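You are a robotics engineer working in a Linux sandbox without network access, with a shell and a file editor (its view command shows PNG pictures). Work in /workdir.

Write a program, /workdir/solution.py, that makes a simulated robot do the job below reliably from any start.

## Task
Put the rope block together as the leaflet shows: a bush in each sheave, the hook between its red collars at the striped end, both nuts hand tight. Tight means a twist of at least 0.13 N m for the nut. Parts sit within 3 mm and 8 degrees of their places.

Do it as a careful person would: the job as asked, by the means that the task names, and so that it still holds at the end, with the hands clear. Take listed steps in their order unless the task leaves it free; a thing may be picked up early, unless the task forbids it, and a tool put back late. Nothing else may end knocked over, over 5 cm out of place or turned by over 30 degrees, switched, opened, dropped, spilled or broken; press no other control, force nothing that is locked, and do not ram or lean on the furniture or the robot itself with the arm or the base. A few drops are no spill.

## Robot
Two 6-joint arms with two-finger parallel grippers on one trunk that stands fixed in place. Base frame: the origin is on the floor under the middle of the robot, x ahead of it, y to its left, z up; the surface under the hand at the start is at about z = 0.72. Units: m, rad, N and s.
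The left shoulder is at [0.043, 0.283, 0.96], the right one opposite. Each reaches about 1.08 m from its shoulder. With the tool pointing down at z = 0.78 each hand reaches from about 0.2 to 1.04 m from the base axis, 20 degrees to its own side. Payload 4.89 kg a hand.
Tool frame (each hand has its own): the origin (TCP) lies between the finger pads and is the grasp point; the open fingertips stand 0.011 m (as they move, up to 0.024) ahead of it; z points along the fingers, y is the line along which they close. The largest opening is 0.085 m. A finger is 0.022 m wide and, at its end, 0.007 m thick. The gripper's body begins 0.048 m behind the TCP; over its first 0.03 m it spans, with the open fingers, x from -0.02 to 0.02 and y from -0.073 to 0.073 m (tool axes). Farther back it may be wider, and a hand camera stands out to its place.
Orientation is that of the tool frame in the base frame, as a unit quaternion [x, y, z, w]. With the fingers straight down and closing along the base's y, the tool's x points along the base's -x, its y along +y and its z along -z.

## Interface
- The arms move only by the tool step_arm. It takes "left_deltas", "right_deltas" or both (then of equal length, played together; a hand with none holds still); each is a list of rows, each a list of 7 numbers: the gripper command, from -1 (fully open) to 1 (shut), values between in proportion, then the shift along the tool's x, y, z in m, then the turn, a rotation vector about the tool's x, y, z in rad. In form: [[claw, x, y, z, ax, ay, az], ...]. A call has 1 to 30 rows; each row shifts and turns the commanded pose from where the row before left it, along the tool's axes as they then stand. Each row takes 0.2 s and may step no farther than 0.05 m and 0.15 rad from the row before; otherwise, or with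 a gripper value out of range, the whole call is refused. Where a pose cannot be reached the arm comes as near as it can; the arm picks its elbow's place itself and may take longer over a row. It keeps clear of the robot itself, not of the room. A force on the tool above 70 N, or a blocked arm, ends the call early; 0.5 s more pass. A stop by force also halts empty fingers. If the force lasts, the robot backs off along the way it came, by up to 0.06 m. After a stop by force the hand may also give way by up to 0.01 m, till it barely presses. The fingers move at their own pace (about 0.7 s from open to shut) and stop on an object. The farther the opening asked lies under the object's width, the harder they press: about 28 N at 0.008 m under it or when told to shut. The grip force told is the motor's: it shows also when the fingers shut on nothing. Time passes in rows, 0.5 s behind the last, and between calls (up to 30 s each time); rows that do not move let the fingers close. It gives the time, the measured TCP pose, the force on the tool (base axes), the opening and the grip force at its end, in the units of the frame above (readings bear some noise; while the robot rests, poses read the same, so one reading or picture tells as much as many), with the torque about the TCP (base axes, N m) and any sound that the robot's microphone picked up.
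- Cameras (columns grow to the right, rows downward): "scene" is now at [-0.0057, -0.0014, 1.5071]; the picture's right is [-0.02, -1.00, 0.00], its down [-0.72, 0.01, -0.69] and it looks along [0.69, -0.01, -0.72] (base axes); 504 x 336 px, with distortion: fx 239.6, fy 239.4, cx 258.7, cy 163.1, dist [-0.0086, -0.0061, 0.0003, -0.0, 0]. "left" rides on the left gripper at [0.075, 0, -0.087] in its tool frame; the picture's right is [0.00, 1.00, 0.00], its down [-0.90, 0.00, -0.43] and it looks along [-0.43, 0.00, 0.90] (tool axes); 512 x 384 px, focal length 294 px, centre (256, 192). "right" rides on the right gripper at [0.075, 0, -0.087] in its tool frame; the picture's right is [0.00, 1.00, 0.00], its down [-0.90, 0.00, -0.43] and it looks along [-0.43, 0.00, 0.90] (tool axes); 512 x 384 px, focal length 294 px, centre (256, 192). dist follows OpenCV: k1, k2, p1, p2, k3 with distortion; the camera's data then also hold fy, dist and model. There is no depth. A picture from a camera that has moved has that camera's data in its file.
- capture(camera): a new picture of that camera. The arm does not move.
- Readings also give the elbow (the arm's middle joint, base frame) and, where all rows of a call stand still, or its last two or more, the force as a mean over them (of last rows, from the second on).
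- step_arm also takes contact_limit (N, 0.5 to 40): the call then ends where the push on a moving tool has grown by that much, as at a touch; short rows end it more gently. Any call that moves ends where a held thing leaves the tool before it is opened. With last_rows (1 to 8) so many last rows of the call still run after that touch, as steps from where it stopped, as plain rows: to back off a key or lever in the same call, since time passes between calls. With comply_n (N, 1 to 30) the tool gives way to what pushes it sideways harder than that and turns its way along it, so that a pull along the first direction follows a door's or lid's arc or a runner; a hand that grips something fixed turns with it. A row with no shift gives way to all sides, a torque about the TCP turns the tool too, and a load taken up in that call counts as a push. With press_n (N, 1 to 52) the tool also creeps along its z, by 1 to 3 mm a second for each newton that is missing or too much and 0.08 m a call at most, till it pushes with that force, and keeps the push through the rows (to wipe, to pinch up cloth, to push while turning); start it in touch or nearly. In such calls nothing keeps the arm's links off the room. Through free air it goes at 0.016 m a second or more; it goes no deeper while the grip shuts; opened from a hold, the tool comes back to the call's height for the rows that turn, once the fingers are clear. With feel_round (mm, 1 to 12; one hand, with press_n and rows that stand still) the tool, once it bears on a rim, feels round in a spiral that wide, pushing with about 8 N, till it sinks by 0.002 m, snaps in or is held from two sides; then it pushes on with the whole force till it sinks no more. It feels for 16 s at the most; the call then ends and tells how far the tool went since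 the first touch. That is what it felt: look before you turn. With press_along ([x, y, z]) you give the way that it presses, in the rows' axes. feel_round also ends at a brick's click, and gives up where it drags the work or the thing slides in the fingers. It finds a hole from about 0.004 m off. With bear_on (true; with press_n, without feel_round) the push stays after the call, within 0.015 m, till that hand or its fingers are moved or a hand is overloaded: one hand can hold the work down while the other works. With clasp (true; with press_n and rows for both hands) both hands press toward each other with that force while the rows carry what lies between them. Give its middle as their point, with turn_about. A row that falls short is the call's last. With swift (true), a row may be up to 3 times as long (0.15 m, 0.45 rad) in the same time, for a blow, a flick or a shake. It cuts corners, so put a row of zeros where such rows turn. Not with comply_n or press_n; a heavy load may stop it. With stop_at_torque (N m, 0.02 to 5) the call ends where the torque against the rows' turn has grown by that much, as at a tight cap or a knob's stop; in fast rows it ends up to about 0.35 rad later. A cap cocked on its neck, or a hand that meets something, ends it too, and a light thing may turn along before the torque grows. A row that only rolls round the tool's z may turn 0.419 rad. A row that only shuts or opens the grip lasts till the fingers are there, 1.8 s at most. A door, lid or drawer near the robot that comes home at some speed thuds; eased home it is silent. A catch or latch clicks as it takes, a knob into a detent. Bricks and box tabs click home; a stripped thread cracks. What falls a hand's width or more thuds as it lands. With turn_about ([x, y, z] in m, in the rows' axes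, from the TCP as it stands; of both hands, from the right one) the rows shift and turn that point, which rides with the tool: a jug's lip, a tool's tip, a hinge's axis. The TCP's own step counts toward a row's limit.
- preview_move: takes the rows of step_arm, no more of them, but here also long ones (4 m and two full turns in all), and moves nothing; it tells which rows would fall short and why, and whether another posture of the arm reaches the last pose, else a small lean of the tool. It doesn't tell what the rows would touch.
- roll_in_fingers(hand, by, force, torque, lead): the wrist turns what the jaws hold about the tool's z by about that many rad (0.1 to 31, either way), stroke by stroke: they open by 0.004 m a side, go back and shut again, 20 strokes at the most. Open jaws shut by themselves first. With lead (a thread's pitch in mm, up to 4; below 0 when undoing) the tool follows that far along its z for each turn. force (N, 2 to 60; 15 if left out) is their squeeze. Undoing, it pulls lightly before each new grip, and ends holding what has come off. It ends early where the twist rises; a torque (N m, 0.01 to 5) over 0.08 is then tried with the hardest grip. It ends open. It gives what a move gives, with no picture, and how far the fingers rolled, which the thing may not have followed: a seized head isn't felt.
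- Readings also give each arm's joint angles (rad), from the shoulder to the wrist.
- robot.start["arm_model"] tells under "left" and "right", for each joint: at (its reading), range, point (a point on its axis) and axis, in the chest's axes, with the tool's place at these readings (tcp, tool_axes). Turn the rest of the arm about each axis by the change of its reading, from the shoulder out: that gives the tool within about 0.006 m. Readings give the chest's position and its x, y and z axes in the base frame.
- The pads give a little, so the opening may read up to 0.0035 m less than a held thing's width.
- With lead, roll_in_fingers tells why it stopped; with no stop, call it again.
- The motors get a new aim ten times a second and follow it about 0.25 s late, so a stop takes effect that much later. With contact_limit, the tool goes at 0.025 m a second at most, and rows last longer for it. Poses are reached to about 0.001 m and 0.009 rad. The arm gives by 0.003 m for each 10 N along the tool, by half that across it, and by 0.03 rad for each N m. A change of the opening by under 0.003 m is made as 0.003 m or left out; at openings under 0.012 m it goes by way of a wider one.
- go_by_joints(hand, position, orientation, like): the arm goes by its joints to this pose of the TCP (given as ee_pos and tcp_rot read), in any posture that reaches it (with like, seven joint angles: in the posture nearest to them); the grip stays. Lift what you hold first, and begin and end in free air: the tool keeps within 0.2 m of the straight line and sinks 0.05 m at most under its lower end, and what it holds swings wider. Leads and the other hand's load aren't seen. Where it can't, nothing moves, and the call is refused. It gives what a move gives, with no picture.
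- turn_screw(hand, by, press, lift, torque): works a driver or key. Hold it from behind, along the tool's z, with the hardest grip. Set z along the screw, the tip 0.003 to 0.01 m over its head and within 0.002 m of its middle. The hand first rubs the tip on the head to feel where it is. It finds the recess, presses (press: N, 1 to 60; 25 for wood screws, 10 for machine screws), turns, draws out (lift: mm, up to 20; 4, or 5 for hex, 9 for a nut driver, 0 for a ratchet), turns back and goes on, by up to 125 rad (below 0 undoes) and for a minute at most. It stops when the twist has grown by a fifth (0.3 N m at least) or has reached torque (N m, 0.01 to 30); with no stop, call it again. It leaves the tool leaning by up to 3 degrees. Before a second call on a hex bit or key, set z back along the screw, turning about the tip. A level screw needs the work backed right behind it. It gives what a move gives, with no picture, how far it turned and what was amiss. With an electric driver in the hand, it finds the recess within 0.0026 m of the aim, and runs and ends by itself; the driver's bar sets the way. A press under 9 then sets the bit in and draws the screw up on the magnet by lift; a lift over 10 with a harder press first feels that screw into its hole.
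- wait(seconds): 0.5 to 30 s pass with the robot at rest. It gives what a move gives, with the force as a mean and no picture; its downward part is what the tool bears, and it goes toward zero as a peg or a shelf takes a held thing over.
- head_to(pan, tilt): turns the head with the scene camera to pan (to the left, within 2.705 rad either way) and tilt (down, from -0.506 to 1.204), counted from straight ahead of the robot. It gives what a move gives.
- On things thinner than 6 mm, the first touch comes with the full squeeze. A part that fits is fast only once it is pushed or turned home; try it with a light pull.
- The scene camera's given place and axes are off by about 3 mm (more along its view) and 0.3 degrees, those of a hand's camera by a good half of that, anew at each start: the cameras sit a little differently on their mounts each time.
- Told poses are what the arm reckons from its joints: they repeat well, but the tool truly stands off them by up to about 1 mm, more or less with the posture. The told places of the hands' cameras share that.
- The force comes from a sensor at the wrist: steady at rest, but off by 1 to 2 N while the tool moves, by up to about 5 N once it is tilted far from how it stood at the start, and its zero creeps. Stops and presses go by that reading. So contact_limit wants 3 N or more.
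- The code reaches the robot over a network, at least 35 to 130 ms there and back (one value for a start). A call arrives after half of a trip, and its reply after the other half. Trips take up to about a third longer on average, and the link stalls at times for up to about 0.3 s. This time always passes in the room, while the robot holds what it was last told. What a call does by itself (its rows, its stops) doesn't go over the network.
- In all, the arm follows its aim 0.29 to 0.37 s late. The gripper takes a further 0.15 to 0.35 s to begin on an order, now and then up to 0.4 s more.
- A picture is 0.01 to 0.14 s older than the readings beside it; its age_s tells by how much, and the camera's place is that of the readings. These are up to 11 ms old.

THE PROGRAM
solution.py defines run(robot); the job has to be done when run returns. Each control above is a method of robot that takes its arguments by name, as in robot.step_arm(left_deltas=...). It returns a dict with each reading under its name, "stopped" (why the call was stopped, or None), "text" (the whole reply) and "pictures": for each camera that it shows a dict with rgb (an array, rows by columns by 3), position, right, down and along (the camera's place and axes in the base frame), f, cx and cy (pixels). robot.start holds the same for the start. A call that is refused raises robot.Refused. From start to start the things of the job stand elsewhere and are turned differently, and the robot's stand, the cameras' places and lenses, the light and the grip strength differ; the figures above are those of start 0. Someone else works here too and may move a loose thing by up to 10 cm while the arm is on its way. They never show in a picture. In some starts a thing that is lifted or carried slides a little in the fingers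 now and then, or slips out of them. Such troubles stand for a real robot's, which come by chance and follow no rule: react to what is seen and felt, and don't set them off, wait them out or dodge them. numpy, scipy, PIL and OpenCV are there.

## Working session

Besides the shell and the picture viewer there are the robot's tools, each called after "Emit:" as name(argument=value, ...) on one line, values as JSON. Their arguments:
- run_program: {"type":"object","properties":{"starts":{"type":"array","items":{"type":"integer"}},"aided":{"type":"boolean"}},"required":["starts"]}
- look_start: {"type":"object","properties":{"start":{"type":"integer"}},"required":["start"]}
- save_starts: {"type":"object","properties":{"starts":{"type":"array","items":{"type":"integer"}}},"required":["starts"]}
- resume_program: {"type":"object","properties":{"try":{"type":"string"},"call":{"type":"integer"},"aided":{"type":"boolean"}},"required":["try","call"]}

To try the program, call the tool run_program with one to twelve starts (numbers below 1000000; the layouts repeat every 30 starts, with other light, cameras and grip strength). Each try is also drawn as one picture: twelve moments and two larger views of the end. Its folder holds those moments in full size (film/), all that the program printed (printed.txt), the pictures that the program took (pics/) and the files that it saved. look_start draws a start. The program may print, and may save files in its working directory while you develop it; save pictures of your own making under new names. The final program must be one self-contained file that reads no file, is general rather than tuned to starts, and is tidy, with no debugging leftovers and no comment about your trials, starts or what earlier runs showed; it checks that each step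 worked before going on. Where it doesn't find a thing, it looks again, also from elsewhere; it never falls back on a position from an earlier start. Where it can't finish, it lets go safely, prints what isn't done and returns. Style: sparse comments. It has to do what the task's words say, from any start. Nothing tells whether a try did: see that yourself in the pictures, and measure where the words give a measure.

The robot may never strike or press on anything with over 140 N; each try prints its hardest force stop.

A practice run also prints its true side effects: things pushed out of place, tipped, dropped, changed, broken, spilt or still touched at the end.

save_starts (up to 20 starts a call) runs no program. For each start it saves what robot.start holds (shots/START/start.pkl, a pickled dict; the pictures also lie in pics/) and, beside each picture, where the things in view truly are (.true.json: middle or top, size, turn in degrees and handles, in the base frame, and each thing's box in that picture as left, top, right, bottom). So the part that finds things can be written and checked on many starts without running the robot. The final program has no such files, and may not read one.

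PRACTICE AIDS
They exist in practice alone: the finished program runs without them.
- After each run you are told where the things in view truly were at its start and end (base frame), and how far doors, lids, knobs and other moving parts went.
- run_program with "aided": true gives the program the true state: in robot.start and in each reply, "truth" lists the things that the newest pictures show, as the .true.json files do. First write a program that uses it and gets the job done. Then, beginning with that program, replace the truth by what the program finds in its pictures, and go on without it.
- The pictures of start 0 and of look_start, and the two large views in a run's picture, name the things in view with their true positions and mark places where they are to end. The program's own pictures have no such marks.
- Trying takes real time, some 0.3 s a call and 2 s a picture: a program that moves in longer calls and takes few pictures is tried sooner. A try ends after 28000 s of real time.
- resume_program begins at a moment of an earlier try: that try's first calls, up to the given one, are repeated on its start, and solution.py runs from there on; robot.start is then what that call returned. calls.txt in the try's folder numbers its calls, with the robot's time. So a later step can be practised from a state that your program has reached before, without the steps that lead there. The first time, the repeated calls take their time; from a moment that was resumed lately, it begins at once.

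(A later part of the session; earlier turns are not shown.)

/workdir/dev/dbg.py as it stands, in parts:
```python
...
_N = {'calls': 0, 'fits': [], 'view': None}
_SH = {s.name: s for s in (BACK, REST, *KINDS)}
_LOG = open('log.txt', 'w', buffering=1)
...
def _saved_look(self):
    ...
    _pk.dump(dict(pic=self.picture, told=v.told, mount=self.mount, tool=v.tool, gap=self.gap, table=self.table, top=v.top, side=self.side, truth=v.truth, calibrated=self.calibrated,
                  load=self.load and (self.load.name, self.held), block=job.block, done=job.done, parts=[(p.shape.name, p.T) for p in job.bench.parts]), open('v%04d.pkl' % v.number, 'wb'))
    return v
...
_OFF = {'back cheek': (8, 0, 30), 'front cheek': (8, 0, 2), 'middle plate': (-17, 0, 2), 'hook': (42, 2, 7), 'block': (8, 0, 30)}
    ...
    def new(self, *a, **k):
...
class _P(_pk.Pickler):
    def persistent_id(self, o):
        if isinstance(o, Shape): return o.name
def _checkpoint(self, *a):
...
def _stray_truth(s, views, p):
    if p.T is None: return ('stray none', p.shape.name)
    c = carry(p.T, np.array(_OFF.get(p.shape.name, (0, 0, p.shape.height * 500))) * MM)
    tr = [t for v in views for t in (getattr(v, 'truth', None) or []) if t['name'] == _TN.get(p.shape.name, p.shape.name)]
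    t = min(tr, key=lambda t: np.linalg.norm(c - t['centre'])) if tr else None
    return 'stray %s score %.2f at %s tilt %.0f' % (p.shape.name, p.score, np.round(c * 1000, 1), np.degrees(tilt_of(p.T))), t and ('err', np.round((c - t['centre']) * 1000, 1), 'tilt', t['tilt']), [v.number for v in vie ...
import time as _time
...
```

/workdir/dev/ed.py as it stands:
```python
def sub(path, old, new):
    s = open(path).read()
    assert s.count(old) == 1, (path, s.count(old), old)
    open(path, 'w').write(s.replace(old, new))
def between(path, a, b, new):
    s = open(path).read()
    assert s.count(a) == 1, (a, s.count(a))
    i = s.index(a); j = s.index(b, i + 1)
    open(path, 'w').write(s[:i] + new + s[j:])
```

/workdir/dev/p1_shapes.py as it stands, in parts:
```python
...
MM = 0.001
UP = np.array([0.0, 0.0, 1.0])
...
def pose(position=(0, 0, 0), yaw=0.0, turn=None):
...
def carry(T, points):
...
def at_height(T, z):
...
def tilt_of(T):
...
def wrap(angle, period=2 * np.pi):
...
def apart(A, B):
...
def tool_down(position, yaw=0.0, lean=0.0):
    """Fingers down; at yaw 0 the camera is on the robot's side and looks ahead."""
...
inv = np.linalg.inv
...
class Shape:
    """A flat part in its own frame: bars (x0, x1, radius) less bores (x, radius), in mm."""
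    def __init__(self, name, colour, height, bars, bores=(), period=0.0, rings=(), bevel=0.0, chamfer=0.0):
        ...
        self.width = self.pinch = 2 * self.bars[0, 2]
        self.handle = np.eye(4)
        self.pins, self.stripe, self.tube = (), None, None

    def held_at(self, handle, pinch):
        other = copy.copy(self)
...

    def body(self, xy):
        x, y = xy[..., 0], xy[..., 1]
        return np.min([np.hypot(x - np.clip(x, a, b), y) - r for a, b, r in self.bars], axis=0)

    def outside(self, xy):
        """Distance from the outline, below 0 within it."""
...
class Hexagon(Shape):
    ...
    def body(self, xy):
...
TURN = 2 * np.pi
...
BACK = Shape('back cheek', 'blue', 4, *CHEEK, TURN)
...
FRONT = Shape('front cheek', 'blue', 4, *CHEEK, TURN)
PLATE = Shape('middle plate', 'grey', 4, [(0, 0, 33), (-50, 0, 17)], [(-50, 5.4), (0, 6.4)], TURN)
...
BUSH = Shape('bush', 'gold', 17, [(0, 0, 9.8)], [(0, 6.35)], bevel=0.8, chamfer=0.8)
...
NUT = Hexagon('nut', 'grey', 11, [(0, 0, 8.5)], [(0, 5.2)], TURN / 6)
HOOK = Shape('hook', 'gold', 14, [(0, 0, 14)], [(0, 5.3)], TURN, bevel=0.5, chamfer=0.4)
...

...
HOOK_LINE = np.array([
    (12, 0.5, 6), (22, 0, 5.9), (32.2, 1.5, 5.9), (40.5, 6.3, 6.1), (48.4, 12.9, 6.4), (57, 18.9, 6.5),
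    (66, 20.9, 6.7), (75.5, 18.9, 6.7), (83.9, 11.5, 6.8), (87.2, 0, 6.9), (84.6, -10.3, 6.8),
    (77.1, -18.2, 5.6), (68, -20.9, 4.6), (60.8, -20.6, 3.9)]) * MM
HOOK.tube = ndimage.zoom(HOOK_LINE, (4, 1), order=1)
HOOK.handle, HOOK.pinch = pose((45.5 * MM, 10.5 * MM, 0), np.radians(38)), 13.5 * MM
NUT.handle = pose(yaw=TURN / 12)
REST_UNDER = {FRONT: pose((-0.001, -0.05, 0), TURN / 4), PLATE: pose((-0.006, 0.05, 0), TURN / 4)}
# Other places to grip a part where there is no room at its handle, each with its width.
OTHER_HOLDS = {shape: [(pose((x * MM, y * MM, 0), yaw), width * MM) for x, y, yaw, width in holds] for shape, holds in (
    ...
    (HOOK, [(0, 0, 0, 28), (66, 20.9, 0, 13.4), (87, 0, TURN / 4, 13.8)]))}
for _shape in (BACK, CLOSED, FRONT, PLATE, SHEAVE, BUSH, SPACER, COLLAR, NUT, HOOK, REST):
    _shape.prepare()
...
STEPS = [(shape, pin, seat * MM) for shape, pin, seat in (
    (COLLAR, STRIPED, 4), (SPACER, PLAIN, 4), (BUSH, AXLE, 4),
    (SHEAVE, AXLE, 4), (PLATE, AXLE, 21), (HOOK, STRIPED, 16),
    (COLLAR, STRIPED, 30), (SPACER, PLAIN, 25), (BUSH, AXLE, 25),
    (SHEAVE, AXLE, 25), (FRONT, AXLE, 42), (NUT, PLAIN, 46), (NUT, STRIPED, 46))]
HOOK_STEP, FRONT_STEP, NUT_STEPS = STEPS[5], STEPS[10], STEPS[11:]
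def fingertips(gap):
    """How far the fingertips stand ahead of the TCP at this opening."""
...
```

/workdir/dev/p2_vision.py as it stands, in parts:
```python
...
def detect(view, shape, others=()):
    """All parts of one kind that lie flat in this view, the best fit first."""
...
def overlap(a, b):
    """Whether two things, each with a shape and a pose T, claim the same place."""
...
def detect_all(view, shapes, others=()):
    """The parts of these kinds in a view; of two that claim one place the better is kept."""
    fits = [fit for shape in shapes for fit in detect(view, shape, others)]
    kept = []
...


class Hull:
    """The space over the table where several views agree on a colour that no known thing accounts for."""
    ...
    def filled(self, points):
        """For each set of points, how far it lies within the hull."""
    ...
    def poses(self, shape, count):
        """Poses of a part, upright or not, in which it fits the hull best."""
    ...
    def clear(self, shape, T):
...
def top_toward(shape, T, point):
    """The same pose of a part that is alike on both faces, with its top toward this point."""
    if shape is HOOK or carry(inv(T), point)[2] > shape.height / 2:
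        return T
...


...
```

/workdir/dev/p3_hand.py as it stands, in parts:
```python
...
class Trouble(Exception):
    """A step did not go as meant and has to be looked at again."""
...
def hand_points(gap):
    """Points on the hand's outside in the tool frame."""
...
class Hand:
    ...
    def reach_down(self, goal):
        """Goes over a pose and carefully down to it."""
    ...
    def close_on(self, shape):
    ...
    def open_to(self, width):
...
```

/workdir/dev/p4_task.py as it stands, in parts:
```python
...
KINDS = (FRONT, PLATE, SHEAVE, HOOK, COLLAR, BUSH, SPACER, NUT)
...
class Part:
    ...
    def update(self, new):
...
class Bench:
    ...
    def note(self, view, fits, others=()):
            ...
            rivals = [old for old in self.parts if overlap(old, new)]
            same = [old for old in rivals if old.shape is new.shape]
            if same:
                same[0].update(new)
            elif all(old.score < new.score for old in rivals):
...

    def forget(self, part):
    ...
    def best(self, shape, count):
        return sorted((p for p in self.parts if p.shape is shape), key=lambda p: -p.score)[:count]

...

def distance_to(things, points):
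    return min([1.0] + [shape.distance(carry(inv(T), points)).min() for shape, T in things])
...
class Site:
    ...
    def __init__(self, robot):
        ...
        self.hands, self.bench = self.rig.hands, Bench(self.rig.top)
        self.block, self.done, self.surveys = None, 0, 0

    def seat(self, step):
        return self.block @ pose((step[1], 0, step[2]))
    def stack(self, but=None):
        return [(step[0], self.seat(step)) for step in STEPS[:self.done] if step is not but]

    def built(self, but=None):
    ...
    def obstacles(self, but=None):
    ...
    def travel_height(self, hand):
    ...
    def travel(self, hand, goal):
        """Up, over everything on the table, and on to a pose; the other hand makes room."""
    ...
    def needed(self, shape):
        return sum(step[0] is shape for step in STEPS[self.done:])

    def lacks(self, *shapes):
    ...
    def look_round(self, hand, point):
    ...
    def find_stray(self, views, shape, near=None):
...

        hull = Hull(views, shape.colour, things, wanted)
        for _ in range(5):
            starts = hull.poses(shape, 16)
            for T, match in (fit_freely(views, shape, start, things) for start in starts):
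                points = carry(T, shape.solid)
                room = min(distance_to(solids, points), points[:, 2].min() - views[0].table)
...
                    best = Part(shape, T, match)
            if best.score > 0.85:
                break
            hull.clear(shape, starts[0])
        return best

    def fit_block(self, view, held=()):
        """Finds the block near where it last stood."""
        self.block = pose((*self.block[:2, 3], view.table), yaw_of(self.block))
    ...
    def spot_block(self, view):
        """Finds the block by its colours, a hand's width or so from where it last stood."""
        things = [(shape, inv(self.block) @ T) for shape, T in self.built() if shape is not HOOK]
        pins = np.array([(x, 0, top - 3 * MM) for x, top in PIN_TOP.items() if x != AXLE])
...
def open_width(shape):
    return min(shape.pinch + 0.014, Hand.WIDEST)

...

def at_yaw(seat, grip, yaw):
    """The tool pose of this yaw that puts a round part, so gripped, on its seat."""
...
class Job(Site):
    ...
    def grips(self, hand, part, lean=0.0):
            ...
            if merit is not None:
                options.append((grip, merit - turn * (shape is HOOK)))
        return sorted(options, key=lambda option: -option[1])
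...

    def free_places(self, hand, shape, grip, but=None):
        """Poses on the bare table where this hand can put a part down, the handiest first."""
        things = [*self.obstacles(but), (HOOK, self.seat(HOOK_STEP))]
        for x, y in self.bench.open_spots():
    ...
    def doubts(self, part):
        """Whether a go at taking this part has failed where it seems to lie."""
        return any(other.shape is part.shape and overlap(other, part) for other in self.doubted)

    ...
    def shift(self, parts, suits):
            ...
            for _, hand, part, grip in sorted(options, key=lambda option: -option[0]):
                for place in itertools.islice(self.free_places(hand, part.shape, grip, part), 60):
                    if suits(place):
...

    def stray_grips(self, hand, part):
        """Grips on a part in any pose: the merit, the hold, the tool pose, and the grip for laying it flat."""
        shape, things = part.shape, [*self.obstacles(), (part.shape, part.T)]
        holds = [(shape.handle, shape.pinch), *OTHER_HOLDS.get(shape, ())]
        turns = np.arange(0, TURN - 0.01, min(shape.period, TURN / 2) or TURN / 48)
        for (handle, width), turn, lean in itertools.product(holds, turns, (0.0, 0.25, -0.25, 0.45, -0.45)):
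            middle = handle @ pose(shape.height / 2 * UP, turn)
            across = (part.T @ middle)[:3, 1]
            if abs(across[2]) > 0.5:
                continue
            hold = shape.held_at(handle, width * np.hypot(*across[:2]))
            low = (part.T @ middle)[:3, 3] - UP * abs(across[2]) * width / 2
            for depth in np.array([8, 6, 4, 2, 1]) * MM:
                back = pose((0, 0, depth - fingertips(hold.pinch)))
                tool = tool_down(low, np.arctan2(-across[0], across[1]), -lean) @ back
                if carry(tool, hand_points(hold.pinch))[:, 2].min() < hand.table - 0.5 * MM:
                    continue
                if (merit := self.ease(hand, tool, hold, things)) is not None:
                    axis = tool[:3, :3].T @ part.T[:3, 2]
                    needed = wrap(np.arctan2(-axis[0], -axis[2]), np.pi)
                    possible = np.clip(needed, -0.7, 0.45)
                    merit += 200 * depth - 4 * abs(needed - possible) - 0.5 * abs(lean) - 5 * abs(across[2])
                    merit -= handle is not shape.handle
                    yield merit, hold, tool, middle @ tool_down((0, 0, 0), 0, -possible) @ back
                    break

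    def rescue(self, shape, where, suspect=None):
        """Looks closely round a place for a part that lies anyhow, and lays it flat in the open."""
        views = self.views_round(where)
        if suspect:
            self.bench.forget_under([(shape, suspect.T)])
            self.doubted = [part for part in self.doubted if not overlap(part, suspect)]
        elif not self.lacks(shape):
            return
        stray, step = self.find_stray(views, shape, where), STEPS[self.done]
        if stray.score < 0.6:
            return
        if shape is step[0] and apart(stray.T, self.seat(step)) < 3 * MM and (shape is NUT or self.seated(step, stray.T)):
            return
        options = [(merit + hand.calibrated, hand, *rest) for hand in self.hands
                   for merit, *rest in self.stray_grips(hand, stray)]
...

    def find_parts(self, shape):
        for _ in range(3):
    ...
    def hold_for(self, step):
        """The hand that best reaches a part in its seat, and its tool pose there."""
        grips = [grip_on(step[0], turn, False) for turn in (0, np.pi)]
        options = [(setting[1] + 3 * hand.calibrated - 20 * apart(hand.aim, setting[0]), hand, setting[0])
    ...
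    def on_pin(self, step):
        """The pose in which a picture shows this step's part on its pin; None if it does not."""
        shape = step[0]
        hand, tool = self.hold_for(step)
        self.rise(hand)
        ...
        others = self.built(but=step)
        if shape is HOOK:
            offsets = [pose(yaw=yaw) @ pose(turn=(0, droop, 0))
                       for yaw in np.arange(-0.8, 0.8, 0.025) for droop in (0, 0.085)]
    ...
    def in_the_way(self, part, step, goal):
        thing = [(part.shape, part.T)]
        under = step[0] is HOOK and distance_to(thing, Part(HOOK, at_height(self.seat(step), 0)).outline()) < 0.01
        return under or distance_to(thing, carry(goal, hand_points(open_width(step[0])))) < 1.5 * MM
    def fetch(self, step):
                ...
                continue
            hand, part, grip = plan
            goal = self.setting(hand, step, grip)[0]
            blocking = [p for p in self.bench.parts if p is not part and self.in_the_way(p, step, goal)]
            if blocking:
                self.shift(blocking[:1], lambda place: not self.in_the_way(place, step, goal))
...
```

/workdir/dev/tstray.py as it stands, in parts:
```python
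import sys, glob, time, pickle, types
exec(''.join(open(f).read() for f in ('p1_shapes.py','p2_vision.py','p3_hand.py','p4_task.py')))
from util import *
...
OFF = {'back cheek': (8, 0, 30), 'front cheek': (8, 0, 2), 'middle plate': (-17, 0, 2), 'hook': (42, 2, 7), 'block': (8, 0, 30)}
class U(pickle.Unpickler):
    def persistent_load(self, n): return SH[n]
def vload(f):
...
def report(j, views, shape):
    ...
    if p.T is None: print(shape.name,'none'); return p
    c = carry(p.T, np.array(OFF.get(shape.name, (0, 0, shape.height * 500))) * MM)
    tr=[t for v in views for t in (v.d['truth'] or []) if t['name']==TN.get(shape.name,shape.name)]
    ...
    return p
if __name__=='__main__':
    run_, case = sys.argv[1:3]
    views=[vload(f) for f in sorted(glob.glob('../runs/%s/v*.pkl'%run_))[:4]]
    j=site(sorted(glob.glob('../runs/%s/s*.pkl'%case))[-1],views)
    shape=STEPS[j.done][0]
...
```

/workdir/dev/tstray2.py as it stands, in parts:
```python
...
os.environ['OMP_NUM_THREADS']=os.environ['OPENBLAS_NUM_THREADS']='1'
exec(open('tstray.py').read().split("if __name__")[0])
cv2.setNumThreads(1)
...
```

View /workdir/dev/a.png

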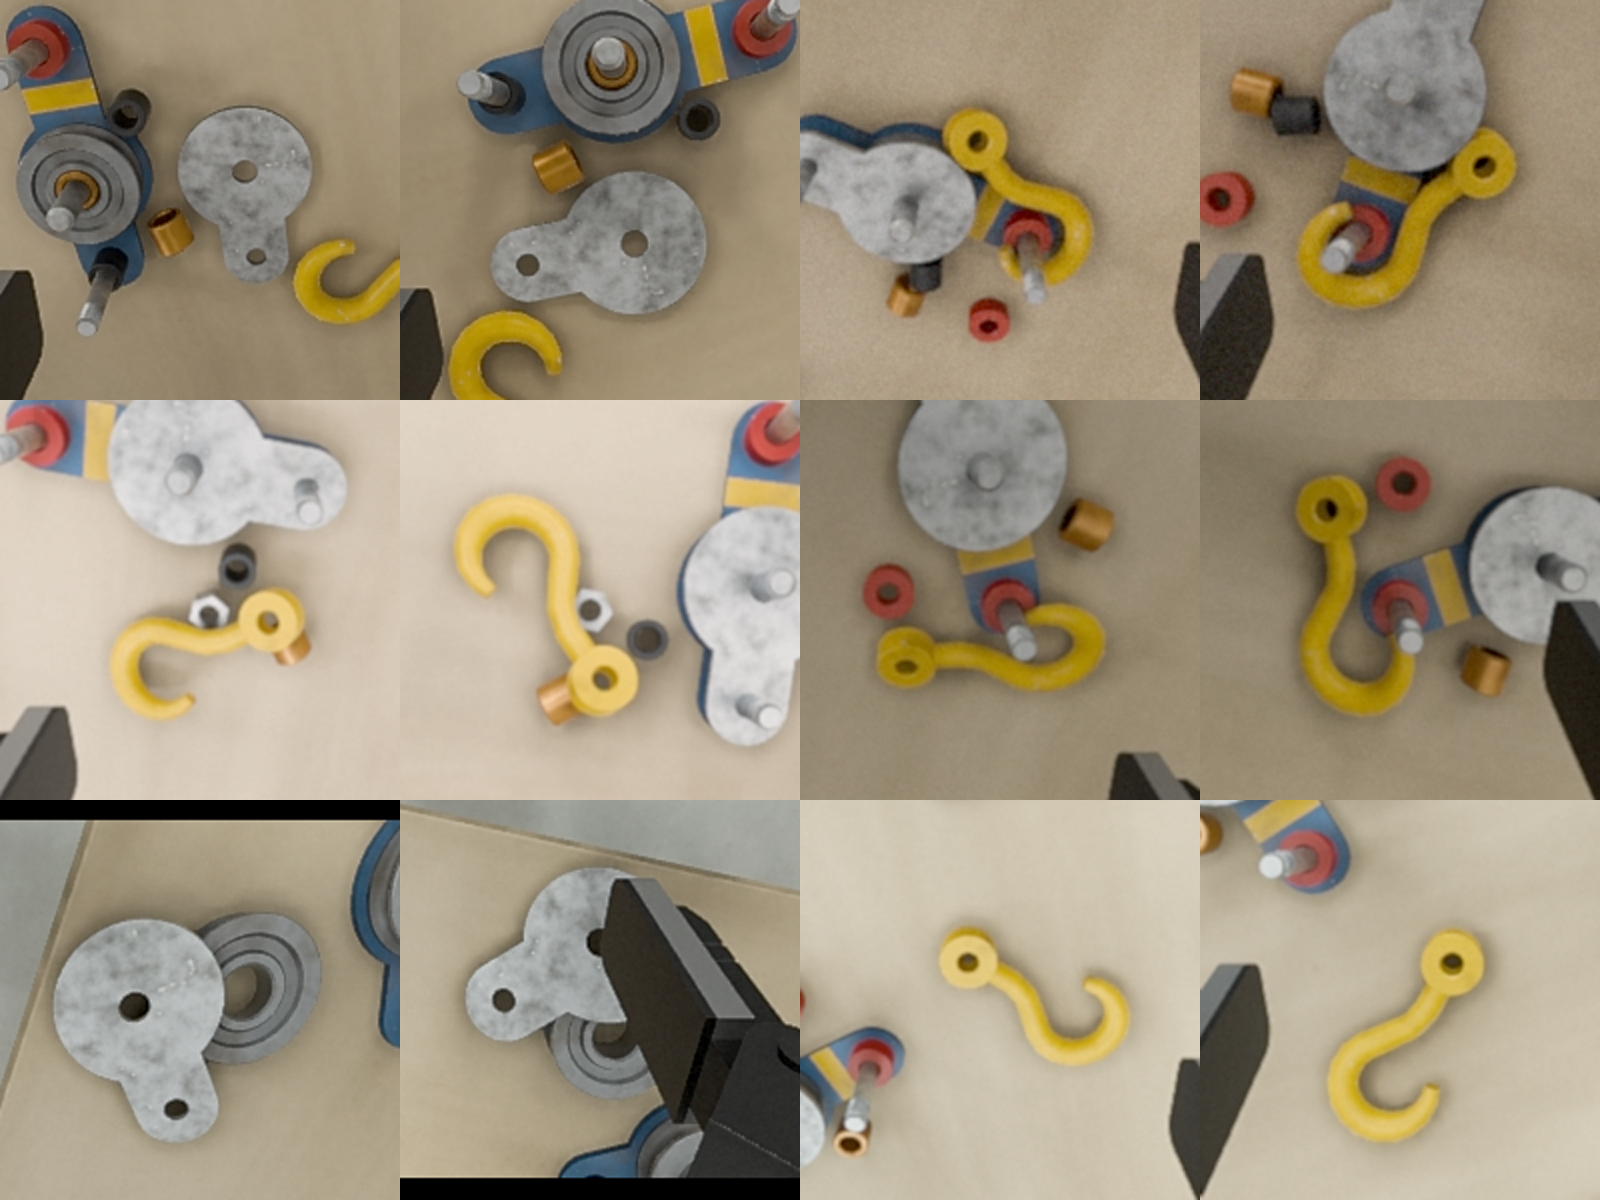

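```bash
cd /workdir/dev; cat > /tmp/edit6.py <<'EOF'
from ed import *
between('p1_shapes.py', '    def held_at(', '    def body(self, xy):\n        x, y', '''    def held_by(self, pinch, spread):
        other = copy.copy(self)
        other.pinch, other.spread = pinch, spread
        return other

''')
sub('p1_shapes.py', '''        self.handle = np.eye(4)
        self.pins, self.stripe, self.tube = (), None, None
''', '''        self.handle, self.spread = np.eye(4), 14 * MM
        # Round spots (x, y, width) by which it can be lifted if there is no room at its handle.
        self.holds = sorted({(x, 0, 2 * r) for *ends, r in self.bars for x in ends})
        self.forms, self.pins, self.stripe, self.tube = (self,), (), None, None
''')
sub('p1_shapes.py', '''self.holds = sorted({(x, 0, 2 * r) for *ends, r in self.bars for x in ends})''', '''self.holds = [(x, 0, 2 * r) for x0, x1, r in self.bars for x in {x0, x1} if x or x0 == x1]''')
sub('p1_shapes.py', '''HOOK = Shape('hook', 'gold', 14, [(0, 0, 14)], [(0, 5.3)], TURN, bevel=0.5, chamfer=0.4)
''', '''HOOK, UPTURNED_HOOK = HOOKS = [
    Shape('hook', 'gold', 14, [(0, 0, 14)], [(0, 5.3)], TURN, bevel=0.5, chamfer=0.4) for _ in range(2)]
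''')
between('p1_shapes.py', 'HOOK.tube = ', 'REST_UNDER = ', '''for _hook, _side in zip(HOOKS, (1, -1)):
    _hook.forms, _hook.tube = HOOKS, ndimage.zoom(HOOK_LINE * (1, _side, 1), (4, 1), order=1)
    _hook.handle, _hook.pinch = pose((45.5 * MM, _side * 10.5 * MM, 0), _side * np.radians(38)), 13.5 * MM
    _hook.holds += [(*_hook.handle[:2, 3], 14.5 * MM), (66 * MM, _side * MM, 54 * MM)]
NUT.handle = pose(yaw=TURN / 12)
NUT.holds.append((0, 0, 19.6 * MM))
''')
between('p1_shapes.py', '# Other places to grip', 'for _shape in (BACK,', '')
sub('p1_shapes.py', 'COLLAR, NUT, HOOK, REST):', 'COLLAR, NUT, *HOOKS, REST):')
sub('p2_vision.py', 'if shape is HOOK or carry', 'if shape in HOOKS or carry')
sub('p2_vision.py', 'fits = [fit for shape in shapes for fit in detect(view, shape, others)]', 'fits = [fit for shape in shapes for form in shape.forms for fit in detect(view, form, others)]')
sub('p4_task.py', 'for p in self.parts if p.shape is shape), key', 'for p in self.parts if p.shape in shape.forms), key')
sub('p4_task.py', 'return sum(step[0] is shape for step', 'return sum(step[0] in shape.forms for step')
sub('p4_task.py', '''        self.block, self.done, self.surveys = None, 0, 0

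''', '''        self.block, self.hook, self.done, self.surveys = None, HOOK, 0, 0

    def form(self, step):
        return self.hook if step is HOOK_STEP else step[0]

''')
sub('p4_task.py', 'return [(step[0], self.seat(step)) for step in STEPS[:self.done]', 'return [(self.form(step), self.seat(step)) for step in STEPS[:self.done]')
sub('p4_task.py', 'in self.built() if shape is not HOOK]', 'in self.built() if shape not in HOOKS]')
sub('p4_task.py', 'merit - turn * (shape is HOOK)', 'merit - turn * (shape in HOOKS)')
sub('p4_task.py', 'return min(shape.pinch + 0.014, Hand.WIDEST)', 'return min(shape.pinch + shape.spread, Hand.WIDEST)')
sub('p4_task.py', '[*self.obstacles(but), (HOOK, self.seat(HOOK_STEP))]', '[*self.obstacles(but), (self.hook, self.seat(HOOK_STEP))]')
sub('p4_task.py', 'grips = [grip_on(step[0], turn, False) for turn', 'grips = [grip_on(self.form(step), turn, False) for turn')
sub('p4_task.py', '''does not."""
        shape = step[0]
''', '''does not."""
        shape = self.form(step)
''')
sub('p4_task.py', '''        if shape is HOOK:
            offsets''', '''        if shape in HOOKS:
            offsets''')
sub('p4_task.py', "under = step[0] is HOOK and distance_to(thing, Part(HOOK, at_height", "under = step is HOOK_STEP and distance_to(thing, Part(self.hook, at_height")
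sub('p4_task.py', '''            hand, part, grip = plan
''', '''            hand, part, grip = plan
            if step is HOOK_STEP:
                self.hook = part.shape
''')
between('p4_task.py', '''        hull = Hull(views, shape.colour, things, wanted)''', '    def fit_block(', '''        hull = Hull(views, shape.colour, things, wanted)
        for _ in range(5):
            for form in shape.forms:
                starts = hull.poses(form, 16)
                for T, match in (fit_freely(views, form, start, things) for start in starts):
                    points = carry(T, form.solid)
                    room = min(distance_to(solids, points), points[:, 2].min() - views[0].table)
                    if match > best.score and room > -2.5 * MM and hull.filled(points) > 0.25:
                        best = Part(form, T, match)
            if best.score > 0.85:
                break
            hull.clear(form, starts[0])
        return best

''')
between('p4_task.py', '    def stray_grips(', '    def find_parts(', '''    def stray_grips(self, hand, part):
        """Grips on a part in any pose: the merit, the hold, the tool pose, and the grip for laying it flat."""
        shape, things = part.shape, self.obstacles()
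        for middle, width in pinches(shape):
            across, centre = (part.T @ middle)[:3, 1], (part.T @ middle)[:3, 3]
            low, yaw = centre - UP * abs(across[2]) * width / 2, np.arctan2(-across[0], across[1])
            if abs(across[2]) > 0.5:
                continue
            for lean in (0.0, 0.25, -0.25, 0.45, -0.45):
                for depth, spread in itertools.product(np.array([8, 6, 4, 2, 1]) * MM, (14 * MM, 8 * MM)):
                    hold = shape.held_by(width * np.hypot(*across[:2]), spread)
                    back = pose((0, 0, depth - fingertips(hold.pinch)))
                    tool = tool_down(low, yaw, -lean) @ back
                    if carry(tool, hand_points(hold.pinch))[:, 2].min() < hand.table - 0.5 * MM:
                        continue
                    if (merit := self.ease(hand, tool, hold, things)) is not None:
                        axis = tool[:3, :3].T @ part.T[:3, 2]
                        needed = wrap(np.arctan2(-axis[0], -axis[2]), np.pi)
                        possible = np.clip(needed, -0.7, 0.45)
                        merit += 200 * (depth + spread) - 40 * np.linalg.norm((middle[:3, 3] - shape.middle)[:2])
                        merit -= 4 * abs(needed - possible) + 0.5 * abs(lean) + 5 * abs(across[2])
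                        yield merit, hold, tool, middle @ tool_down((0, 0, 0), 0, -possible) @ back
                        break

    def rescue(self, shape, where, suspect=None):
        """Looks closely round a place for a part that lies anyhow, and lays it flat in the open."""
        views, step = self.views_round(where), STEPS[self.done]
        if suspect:
            self.bench.parts = [part for part in self.bench.parts if not same(part, suspect)]
            self.doubted = [part for part in self.doubted if not same(part, suspect)]
        elif not self.lacks(shape):
            return
        stray = self.find_stray(views, shape, where)
        if stray.score < 0.6:
            return
        on_its_pin = stray.shape is self.form(step) and apart(stray.T, self.seat(step)) < 3 * MM
        if on_its_pin and (shape is NUT or self.seated(step, stray.T)):
            return
        self.bench.parts.append(stray)
        try:
            self.lay_flat(stray)
        finally:
            self.bench.forget(stray)

    def lay_flat(self, stray):
        options = [(merit + hand.calibrated, hand, *rest) for hand in self.hands
                   for merit, *rest in self.stray_grips(hand, stray)]
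        for _, hand, hold, tool, grip in sorted(options, key=lambda option: -option[0])[:12]:
            for place in self.free_places(hand, stray.shape, grip):
                hand.open_to(open_width(hold))
                self.travel(hand, at_height(tool, self.travel_height(hand)))
                hand.reach_down(tool)
                hand.close_on(hold)
                hand.load, hand.held, self.taken = stray.shape, inv(grip), place
                self.put_down(hand, place)
                self.bench.forget(place)
                self.bench.forget(stray)
                return self.look_round(hand, place.T[:3, 3])
        raise Trouble(f'the {stray.shape.name} is out of reach')

''')
between('p4_task.py', "        self.bench.parts.append(stray)\n", "        options = [(merit + hand.calibrated, hand, *rest)", "")
sub('p4_task.py', "shape, things = part.shape, self.obstacles()\n", "shape, things = part.shape, [*self.obstacles(), (part.shape, part.T)]\n")
sub('p4_task.py', "self.free_places(hand, stray.shape, grip):", "self.free_places(hand, stray.shape, grip, [*self.obstacles(), (stray.shape, stray.T)]):")
sub('p4_task.py', "                self.bench.forget(stray)\n", "")
sub('p4_task.py', "def free_places(self, hand, shape, grip, but=None):", "def free_places(self, hand, shape, grip, things):")
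sub('p4_task.py', "[*self.obstacles(but), (self.hook", "[*things, (self.hook")
sub('p4_task.py', "self.free_places(hand, part.shape, grip, part), 60)", "self.free_places(hand, part.shape, grip, self.obstacles(part)), 60)")
sub('p4_task.py', "any(other.shape is part.shape and overlap(other, part) for other in self.doubted)", "any(same(other, part) for other in self.doubted)")
sub('p4_task.py', '''def distance_to(things, points):''', '''def same(a, b):
    return a.shape in b.shape.forms and overlap(a, b)


def distance_to(things, points):''')
sub('p4_task.py', '''            same = [old for old in rivals if old.shape is new.shape]
            if same:
                same[0].update(new)''', '''            known = [old for old in rivals if old.shape is new.shape]
            if known:
                known[0].update(new)''')
sub('p4_task.py', '''def at_yaw(seat, grip, yaw):''', '''def pinches(shape):
    """Frames in a part whose y runs across it where flat pads can close on it, each with that width."""
    for (x, y, width), turn in itertools.product(shape.holds, np.arange(48) * TURN / 48):
        middle = pose((x, y, shape.height / 2), turn)
        pads = [(along * MM, side * (width / 2 + MM), 0) for along in range(-11, 12) for side in (-1, 1)]
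        if shape.outside(carry(middle, pads)[:, :2]).min() > 0:
            yield middle, width


def at_yaw(seat, grip, yaw):''')
sub('dbg.py', "if isinstance(o, Shape): return o.name", "if isinstance(o, Shape): return 'upturned' if o is UPTURNED_HOOK else o.name")
sub('dbg.py', "_SH = {s.name: s for s in (BACK, REST, *KINDS)}", "_SH = dict({s.name: s for s in (BACK, REST, *KINDS)}, upturned=UPTURNED_HOOK)")
sub('dbg.py', "parts=[(p.shape.name, p.T) for p in job.bench.parts]", "parts=[('upturned' if p.shape is UPTURNED_HOOK else p.shape.name, p.T) for p in job.bench.parts]")
sub('dbg.py', "np.array(_OFF.get(p.shape.name, (0, 0, p.shape.height * 500))) * MM)", "np.array(_OFF.get(p.shape.name, (0, 0, p.shape.height * 500))) * MM * (1, -1 if p.shape is UPTURNED_HOOK else 1, 1))")
sub('dbg.py', "% (p.shape.name, p.score,", "% (p.shape.name + ' UPTURNED' * (p.shape is UPTURNED_HOOK), p.score,")
sub('tstray.py', "class U(", "SH['upturned']=UPTURNED_HOOK\nclass U(")
sub('tstray.py', "    c = carry(p.T, np.array(OFF", "    print('UP' * (p.shape is UPTURNED_HOOK), end=' ')\n    c = carry(p.T, np.array(OFF")
EOF
PYTHONPATH=. python3 /tmp/edit6.py; cat > t.py <<'EOF'
exec(open('tstray.py').read().split("if __name__")[0])
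for s in (PLATE,FRONT,HOOK,UPTURNED_HOOK,NUT,BUSH):
    from collections import Counter
    print(s.name, Counter((round(m[0,3]*1000),round(w*1000)) for m,w in pinches(s)))
def hands(j, state):
    st=U(open(state,'rb')).load(); j.hands=[]
    for d in st['hands']:
        h=Hand.__new__(Hand); vars(h).update(d); j.hands.append(h)
for r,n in (('039_start1',429),('039_start2',685),('039_start3',1045),('039_start4',666),('039_start5',886),('039_start6',607)):
    views=[vload('../runs/%s/v%04d.pkl'%(r,n+2*i)) for i in range(4)]
    state=sorted(glob.glob('../runs/%s/s*.pkl'%r))[-1]
    j=site(state,views); hands(j,state); shape=STEPS[j.done][0]; j.hook=HOOK
    j.bench.parts=[p for p in j.bench.parts if p.shape is not shape]
    p=report(j,views,shape); t=time.time()
    opts=sorted([(m,h.side,hold.pinch*1000,hold.spread*1000,tool[:3,3]*1000,tilt_of(tool),tilt_of(g)) for h in j.hands for m,hold,tool,g in j.stray_grips(h,p)],key=lambda o:-o[0])
    print('   ',len(opts),opts[:1],'%.0fs'%(time.time()-t))
EOF
python3 t.py | sed 's/np.float64//g'
```

```text
middle plate Counter({(0, 66): 22, (-50, 34): 2})
front cheek Counter({(0, 66): 22, (-50, 34): 2, (66, 34): 2})
hook Counter({(66, 54): 30, (0, 28): 18, (46, 14): 6})
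hook Counter({(66, 54): 30, (0, 28): 18, (46, 14): 6})
nut Counter({(0, 20): 48, (0, 17): 30})
bush Counter({(0, 20): 48})
 middle plate score 0.98 tilt 0 at [750.86 -10.63 721.65] ('err', array([-0.14, -0.63, -0.35]), 'tilt', 0) 7s filled 0.00
    8 [((2.886058112150737), 'right', (65.99982591722711), 8.0, array([753.78,   6.12, 738.26]), (1.4901161193847656e-08), (0.005363611732804661))] 0s
 hook         score 0.96 tilt 20 at [ 708.13 -130.5   731.54] ('err', array([ 0.13,  0.5 , -0.46]), 'tilt', 19) 4s filled 0.00
    56 [((2.636220696253818), 'right', (51.928134375587476), 14.0, array([ 726.41, -146.  ,  742.55]), (0.0), (0.2154423439225775))] 2s
UP hook         score 0.98 tilt 21 at [ 712.22 -255.04  737.7 ] ('err', array([ 2.22, -2.04,  0.7 ]), 'tilt', 159) 5s filled 0.00
    130 [((4.015261789167814), 'right', (52.74204461347557), 14.0, array([ 691.99, -267.56,  740.18]), (1.4901161193847656e-08), (0.3037928121111022))] 2s
UP hook         score 0.83 tilt 20 at [ 713.31 -131.16  732.93] ('err', array([-2.69,  2.84,  0.93]), 'tilt', 161) 20s filled 0.00
    34 [((2.939454138692436), 'left', (52.109419591636424), 14.0, array([ 736.56, -124.47,  740.55]), (1.4901161193847656e-08), (0.22335198594512054))] 2s
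 middle plate score 0.89 tilt 21 at [584.12 -91.24 733.48] ('err', array([-0.88, -0.24,  0.48]), 'tilt', 22) 7s filled 0.00
    0 [] 1s
UP hook         score 0.98 tilt 1 at [799.65 -21.91 726.61] ('err', array([ 2.65,  3.09, -0.39]), 'tilt', 180) 4s filled 0.00
    397 [((5.255047597866767), 'right', (53.99899192727211), 14.0, array([813.26, -41.91, 741.05]), (0.0), (0.0066996502941315894))] 1s
```

```bash
cd /workdir/dev && ls && wc -l p*.py && cat build.sh && cat p1_shapes.py
```

```text
a.png
base.py
build.sh
cal013.pkl
case.sh
dbg.py
e1.py
e2.py
e3.py
e4.py
e5.py
e6.py
ed.py
last.sh
lay.py
m.png
mont.py
old
p1_shapes.py
p2_vision.py
p3_hand.py
p4_task.py
reach.py
show.sh
t.py
t1.py
tbias.py
tcal.py
tclosed.py
tdet.py
thook.py
tmodel.py
tplan.py
trel.py
tstray.py
tstray2.py
tsurv.py
ttable.py
ttable2.py
util.py
vz.py
  289 p1_shapes.py
  427 p2_vision.py
  235 p3_hand.py
  897 p4_task.py
 1848 total
#!/bin/bash
cd /workdir/dev; cat p1_shapes.py p2_vision.py p3_hand.py p4_task.py "$@" > ../solution.py; python3 -c "import ast;ast.parse(open('../solution.py').read())"
"""Assembles the two-sheave rope block in the order of its leaflet."""
import copy
import itertools

import cv2
import numpy as np
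from scipy import ndimage
from scipy.optimize import least_squares
from scipy.spatial.transform import Rotation

MM = 0.001
UP = np.array([0.0, 0.0, 1.0])
TABLE = 0.72


# ---------------------------------------------------------------- poses

def pose(position=(0, 0, 0), yaw=0.0, turn=None):
    T = np.eye(4)
    T[:3, :3] = Rotation.from_rotvec((0, 0, yaw) if turn is None else turn).as_matrix()
    T[:3, 3] = position
    return T


def carry(T, points):
    return np.asarray(points) @ T[:3, :3].T + T[:3, 3]


def shifted(T, by):
    return pose(by) @ T


def at_height(T, z):
    return shifted(T, (z - T[2, 3]) * UP)


def yaw_of(T):
    return np.arctan2(T[1, 0], T[0, 0])


def tilt_of(T):
    return np.arccos(np.clip(abs(T[2, 2]), 0, 1))


def wrap(angle, period=2 * np.pi):
    return (angle + period / 2) % period - period / 2


def unit(v):
    return v / np.maximum(np.linalg.norm(v, axis=-1, keepdims=True), 1e-12)


def level(xy, z):
    return np.c_[xy, np.zeros(len(xy)) + z]


def apart(A, B):
    return np.linalg.norm(A[:2, 3] - B[:2, 3])


def tool_down(position, yaw=0.0, lean=0.0):
    """Fingers down; at yaw 0 the camera is on the robot's side and looks ahead."""
    return pose(position, yaw) @ np.diag([-1.0, 1, -1, 1]) @ pose(turn=(0, lean, 0))


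def tool_yaw(T):
    return np.arctan2(-T[0, 1], T[1, 1])


inv = np.linalg.inv


# ---------------------------------------------------------------- the parts

class Shape:
    """A flat part in its own frame: bars (x0, x1, radius) less bores (x, radius), in mm."""

    def __init__(self, name, colour, height, bars, bores=(), period=0.0, rings=(), bevel=0.0, chamfer=0.0):
        self.name, self.colour, self.period = name, colour, period
        self.height, self.bevel, self.chamfer = height * MM, bevel * MM, chamfer * MM
        self.bars = np.array(bars, float) * MM
        self.bores = np.array(bores, float).reshape(-1, 2) * MM
        self.rings = np.array(rings, float) * MM
        self.width = self.pinch = 2 * self.bars[0, 2]
        self.handle, self.spread = np.eye(4), 14 * MM
        # Round spots (x, y, width) by which it can be lifted if there is no room at its handle.
        self.holds = [(x, 0, 2 * r) for x0, x1, r in self.bars for x in {x0, x1} if x or x0 == x1]
        self.forms, self.pins, self.stripe, self.tube = (self,), (), None, None

    def held_by(self, pinch, spread):
        other = copy.copy(self)
        other.pinch, other.spread = pinch, spread
        return other

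    def body(self, xy):
        x, y = xy[..., 0], xy[..., 1]
        return np.min([np.hypot(x - np.clip(x, a, b), y) - r for a, b, r in self.bars], axis=0)

    def outside(self, xy):
        """Distance from the outline, below 0 within it."""
        d = self.body(xy)
        if self.tube is not None:
            to_tube = np.linalg.norm(xy[..., None, :] - self.tube[:, :2], axis=-1)
            d = np.minimum(d, (to_tube - self.tube[:, 2]).min(-1))
        return d

    def distance(self, points):
        """Roughly how far points are from the part and from all that is under it."""
        d = np.maximum(self.outside(points[:, :2]), points[:, 2] - self.height)
        for x, r, top in self.pins:
            d = np.minimum(d, np.maximum(np.hypot(points[:, 0] - x, points[:, 1]) - r, points[:, 2] - top))
        return d

    def prepare(self):
        grid = np.stack(np.meshgrid(np.arange(-90, 115, 0.5), np.arange(-50, 50, 0.5)), -1) * MM
        depth = self.outside(grid)
        solid = grid[depth < 0]
        self.area, self.middle = len(solid) * 0.25 * MM ** 2, np.append(solid.mean(0), 0)
        self.reach = np.linalg.norm(solid, axis=1).max()
        face = depth < -(0.8 * MM if self.area < 1e-3 else 2 * MM)
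        for x, r in self.bores:
            face &= np.hypot(grid[..., 0] - x, grid[..., 1]) > r + 0.9 * MM
        if self.stripe is not None:
            face &= np.abs(grid[..., 0] - self.stripe.mean()) > 8 * MM
            self.band = np.array([(self.stripe.mean(), y * MM) for y in range(-12, 13, 6)])
        pick = np.random.default_rng(0).choice
        self.face = pick(grid[face], 120, replace=False)
        self.solid = level(self.face[:50], np.linspace(0.2, 0.8, 50) * self.height)
        self.around = pick(grid[(depth > 4 * MM) & (depth < 8 * MM)], 120, replace=False)
        self.rim, self.normal = self.outline()
        return self

    def outline(self):
        rim, normal = [], []
        for a, b, r in self.bars:
            p, n = circle(0, r)
            p[:, 0] += np.where(n[:, 0] > 0, b, a)
            rim.append(p), normal.append(n)
            for side in (-1, 1):
                x = np.arange(a + MM, b, 1.5 * MM)
                rim.append(np.c_[x, 0 * x + side * r]), normal.append(np.c_[0 * x, 0 * x + side])
        rim, normal = np.vstack(rim), np.vstack(normal)
        keep = self.outside(rim + 1.5 * MM * normal) > 1.45 * MM
        return rim[keep], normal[keep]

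    def edges(self, eye):
        """Points on the edges that a camera at eye can see, with their tangents."""
        points, tangents = [], []

        def add(xy, z, normal):
            points.append(level(xy, z))
            tangents.append(level(normal[:, ::-1] * (-1, 1), 0))

        def add_flanks(x, r, z):
            away = np.arccos(min(1.0, r / max(np.hypot(eye[0] - x, eye[1]), 1e-6)))
            for angle in np.arctan2(eye[1], eye[0] - x) + np.array([-away, away]):
                if away > 1.0:
                    points.append(np.c_[0 * z + x + r * np.cos(angle), 0 * z + r * np.sin(angle), z])
                    tangents.append(np.tile(UP, (len(z), 1)))

        top = self.height - self.bevel
        add(self.rim, top, self.normal)
        facing = (unit(eye - level(self.rim, 0))[:, :2] * self.normal).sum(1) * self.height > 1.2 * MM
        add(self.rim[facing], self.height - top, self.normal[facing])
        for x, r in () if self.pins else self.bores:
            p, n = circle(x, r)
            add(p, self.height - self.chamfer, n)
        for r in self.rings:
            p, n = circle(0, r)
            add(p, top, n)
        if self.stripe is not None:
            y = np.arange(-14, 15, 2) * MM
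            for x in self.stripe:
                add(np.c_[0 * y + x, y], top, np.c_[0 * y + 1, 0 * y])
        if self.tube is not None:
            line = level(self.tube[:, :2], self.height / 2)
            along = unit(np.gradient(line, axis=0))
            across = unit(np.cross(along, eye - line)) * self.tube[:, 2:]
            for side in (-1, 1):
                points.append((line + side * across)[3:-1]), tangents.append(along[3:-1])
        if not self.period and not len(self.rings):
            add_flanks(0, self.width / 2, np.arange(1.5 * MM, self.height - MM, MM))
        points, tangents = [np.vstack(points)], [np.vstack(tangents)]
        free = ~self.hides(points[0], eye, 1.5 * MM, body=False)
        points, tangents = [points[0][free]], [tangents[0][free]]
        for x, r, top in self.pins:
            p, n = circle(x, r - MM)
            add(p, top, n)
            add_flanks(x, r, np.arange(8 * MM, top - 2 * MM, 3 * MM))
        return np.vstack(points), np.vstack(tangents)

    def hides(self, points, eye, margin, body=True):
        """Which lines of sight from points to the eye pass through this part."""
        hidden = np.zeros(len(points), bool)
        sight = eye - points
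        if body:
            rise = np.where(np.abs(sight[:, 2]) < 1e-6, 1e-6, sight[:, 2])
            for z in np.linspace(0, self.height, 3 if self.height < 5 * MM else 7):
                share = (z - points[:, 2]) / rise
                hit = points[:, :2] + share[:, None] * sight[:, :2]
                hidden |= (share > 0.002) & (share < 1) & (self.outside(hit) < margin)
        for x, r, top in self.pins:
            flat = sight[:, :2]
            share = (((x, 0) - points[:, :2]) * flat).sum(1) / np.maximum((flat ** 2).sum(1), 1e-9)
            share = np.clip(share, 0, np.maximum((top - points[:, 2]) / sight[:, 2], 0))
            nearest = points[:, :2] + share[:, None] * flat
            hidden |= (share > 0) & (np.linalg.norm(nearest - (x, 0), axis=1) < r + margin)
        return hidden


class Hexagon(Shape):
    SIDES = np.array([(np.cos(a), np.sin(a)) for a in np.arange(6) * np.pi / 3])

    def body(self, xy):
        return (xy @ self.SIDES.T).max(-1) - self.width / 2

    def outline(self):
        steps = np.linspace(-0.22, 0.22, 6) * self.width
        rim = [n * self.width / 2 + s * np.array([-n[1], n[0]]) for n in self.SIDES for s in steps]
        return np.array(rim), np.repeat(self.SIDES, len(steps), axis=0)


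class Closed(Shape):
    """The back cheek with the front cheek lying loosely on its pins."""

    def edges(self, eye):
        lift = (FRONT_STEP[2] + MM) * UP
        lower, upper = super().edges(eye), FRONT.edges(eye - lift)
        keep = np.r_[~FRONT.hides(lower[0] - lift, eye - lift, 1.5 * MM),
                     ~self.hides(upper[0] + lift, eye, 1.5 * MM, body=False)]
        return np.vstack([lower[0], upper[0] + lift])[keep], np.vstack([lower[1], upper[1]])[keep]


def circle(x, r):
    count = max(24, int(2 * np.pi * r / (1.5 * MM)) // 4 * 4)
    angles = (np.arange(count) + 0.5) * 2 * np.pi / count
    normal = np.c_[np.cos(angles), np.sin(angles)]
    return normal * r + (x, 0), normal


TURN = 2 * np.pi
PLAIN, AXLE, STRIPED = -50 * MM, 0.0, 66 * MM
PITCH = 1.5 * MM
PIN_TOP = {PLAIN: 60 * MM, AXLE: 48 * MM, STRIPED: 60 * MM}
CHEEK = [(0, 0, 33), (-50, 66, 17)], [(-50, 5.4), (0, 6.4), (66, 5.4)]

BACK = Shape('back cheek', 'blue', 4, *CHEEK, TURN)
CLOSED = Closed('block', 'blue', 4, *CHEEK, TURN)
FRONT = Shape('front cheek', 'blue', 4, *CHEEK, TURN)
PLATE = Shape('middle plate', 'grey', 4, [(0, 0, 33), (-50, 0, 17)], [(-50, 5.4), (0, 6.4)], TURN)
SHEAVE = Shape('sheave', 'grey', 16, [(0, 0, 28.8)], [(0, 10.45)], rings=(14.5, 22), bevel=0.1, chamfer=1.0)
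BUSH = Shape('bush', 'gold', 17, [(0, 0, 9.8)], [(0, 6.35)], bevel=0.8, chamfer=0.8)
SPACER = Shape('spacer', 'black', 17, [(0, 0, 9)], [(0, 5.5)], bevel=0.6, chamfer=0.9)
COLLAR = Shape('collar', 'red', 12, [(0, 0, 12)], [(0, 5.4)], bevel=0.6, chamfer=0.9)
NUT = Hexagon('nut', 'grey', 11, [(0, 0, 8.5)], [(0, 5.2)], TURN / 6)
HOOK, UPTURNED_HOOK = HOOKS = [
    Shape('hook', 'gold', 14, [(0, 0, 14)], [(0, 5.3)], TURN, bevel=0.5, chamfer=0.4) for _ in range(2)]
REST = Shape('plate rest', 'gold', 14, [(-68, 68, 30)])

BACK.pins = CLOSED.pins = [(x, 6 * MM if x == AXLE else 5 * MM, top) for x, top in PIN_TOP.items()]
BACK.stripe = FRONT.stripe = np.array([36, 48]) * MM
HOOK_LINE = np.array([
    (12, 0.5, 6), (22, 0, 5.9), (32.2, 1.5, 5.9), (40.5, 6.3, 6.1), (48.4, 12.9, 6.4), (57, 18.9, 6.5),
    (66, 20.9, 6.7), (75.5, 18.9, 6.7), (83.9, 11.5, 6.8), (87.2, 0, 6.9), (84.6, -10.3, 6.8),
    (77.1, -18.2, 5.6), (68, -20.9, 4.6), (60.8, -20.6, 3.9)]) * MM
for _hook, _side in zip(HOOKS, (1, -1)):
    _hook.forms, _hook.tube = HOOKS, ndimage.zoom(HOOK_LINE * (1, _side, 1), (4, 1), order=1)
    _hook.handle, _hook.pinch = pose((45.5 * MM, _side * 10.5 * MM, 0), _side * np.radians(38)), 13.5 * MM
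    _hook.holds += [(*_hook.handle[:2, 3], 14.5 * MM), (66 * MM, _side * MM, 54 * MM)]
NUT.handle = pose(yaw=TURN / 12)
NUT.holds.append((0, 0, 19.6 * MM))
REST_UNDER = {FRONT: pose((-0.001, -0.05, 0), TURN / 4), PLATE: pose((-0.006, 0.05, 0), TURN / 4)}
for _shape in (BACK, CLOSED, FRONT, PLATE, SHEAVE, BUSH, SPACER, COLLAR, NUT, *HOOKS, REST):
    _shape.prepare()

# The leaflet's steps: the part, its pin, and the height of its seat over the table.
STEPS = [(shape, pin, seat * MM) for shape, pin, seat in (
    (COLLAR, STRIPED, 4), (SPACER, PLAIN, 4), (BUSH, AXLE, 4),
    (SHEAVE, AXLE, 4), (PLATE, AXLE, 21), (HOOK, STRIPED, 16),
    (COLLAR, STRIPED, 30), (SPACER, PLAIN, 25), (BUSH, AXLE, 25),
    (SHEAVE, AXLE, 25), (FRONT, AXLE, 42), (NUT, PLAIN, 46), (NUT, STRIPED, 46))]
HOOK_STEP, FRONT_STEP, NUT_STEPS = STEPS[5], STEPS[10], STEPS[11:]


def fingertips(gap):
    """How far the fingertips stand ahead of the TCP at this opening."""
    return np.sqrt(0.057 ** 2 - ((gap - 0.0125) / 2) ** 2) - 0.0327
```

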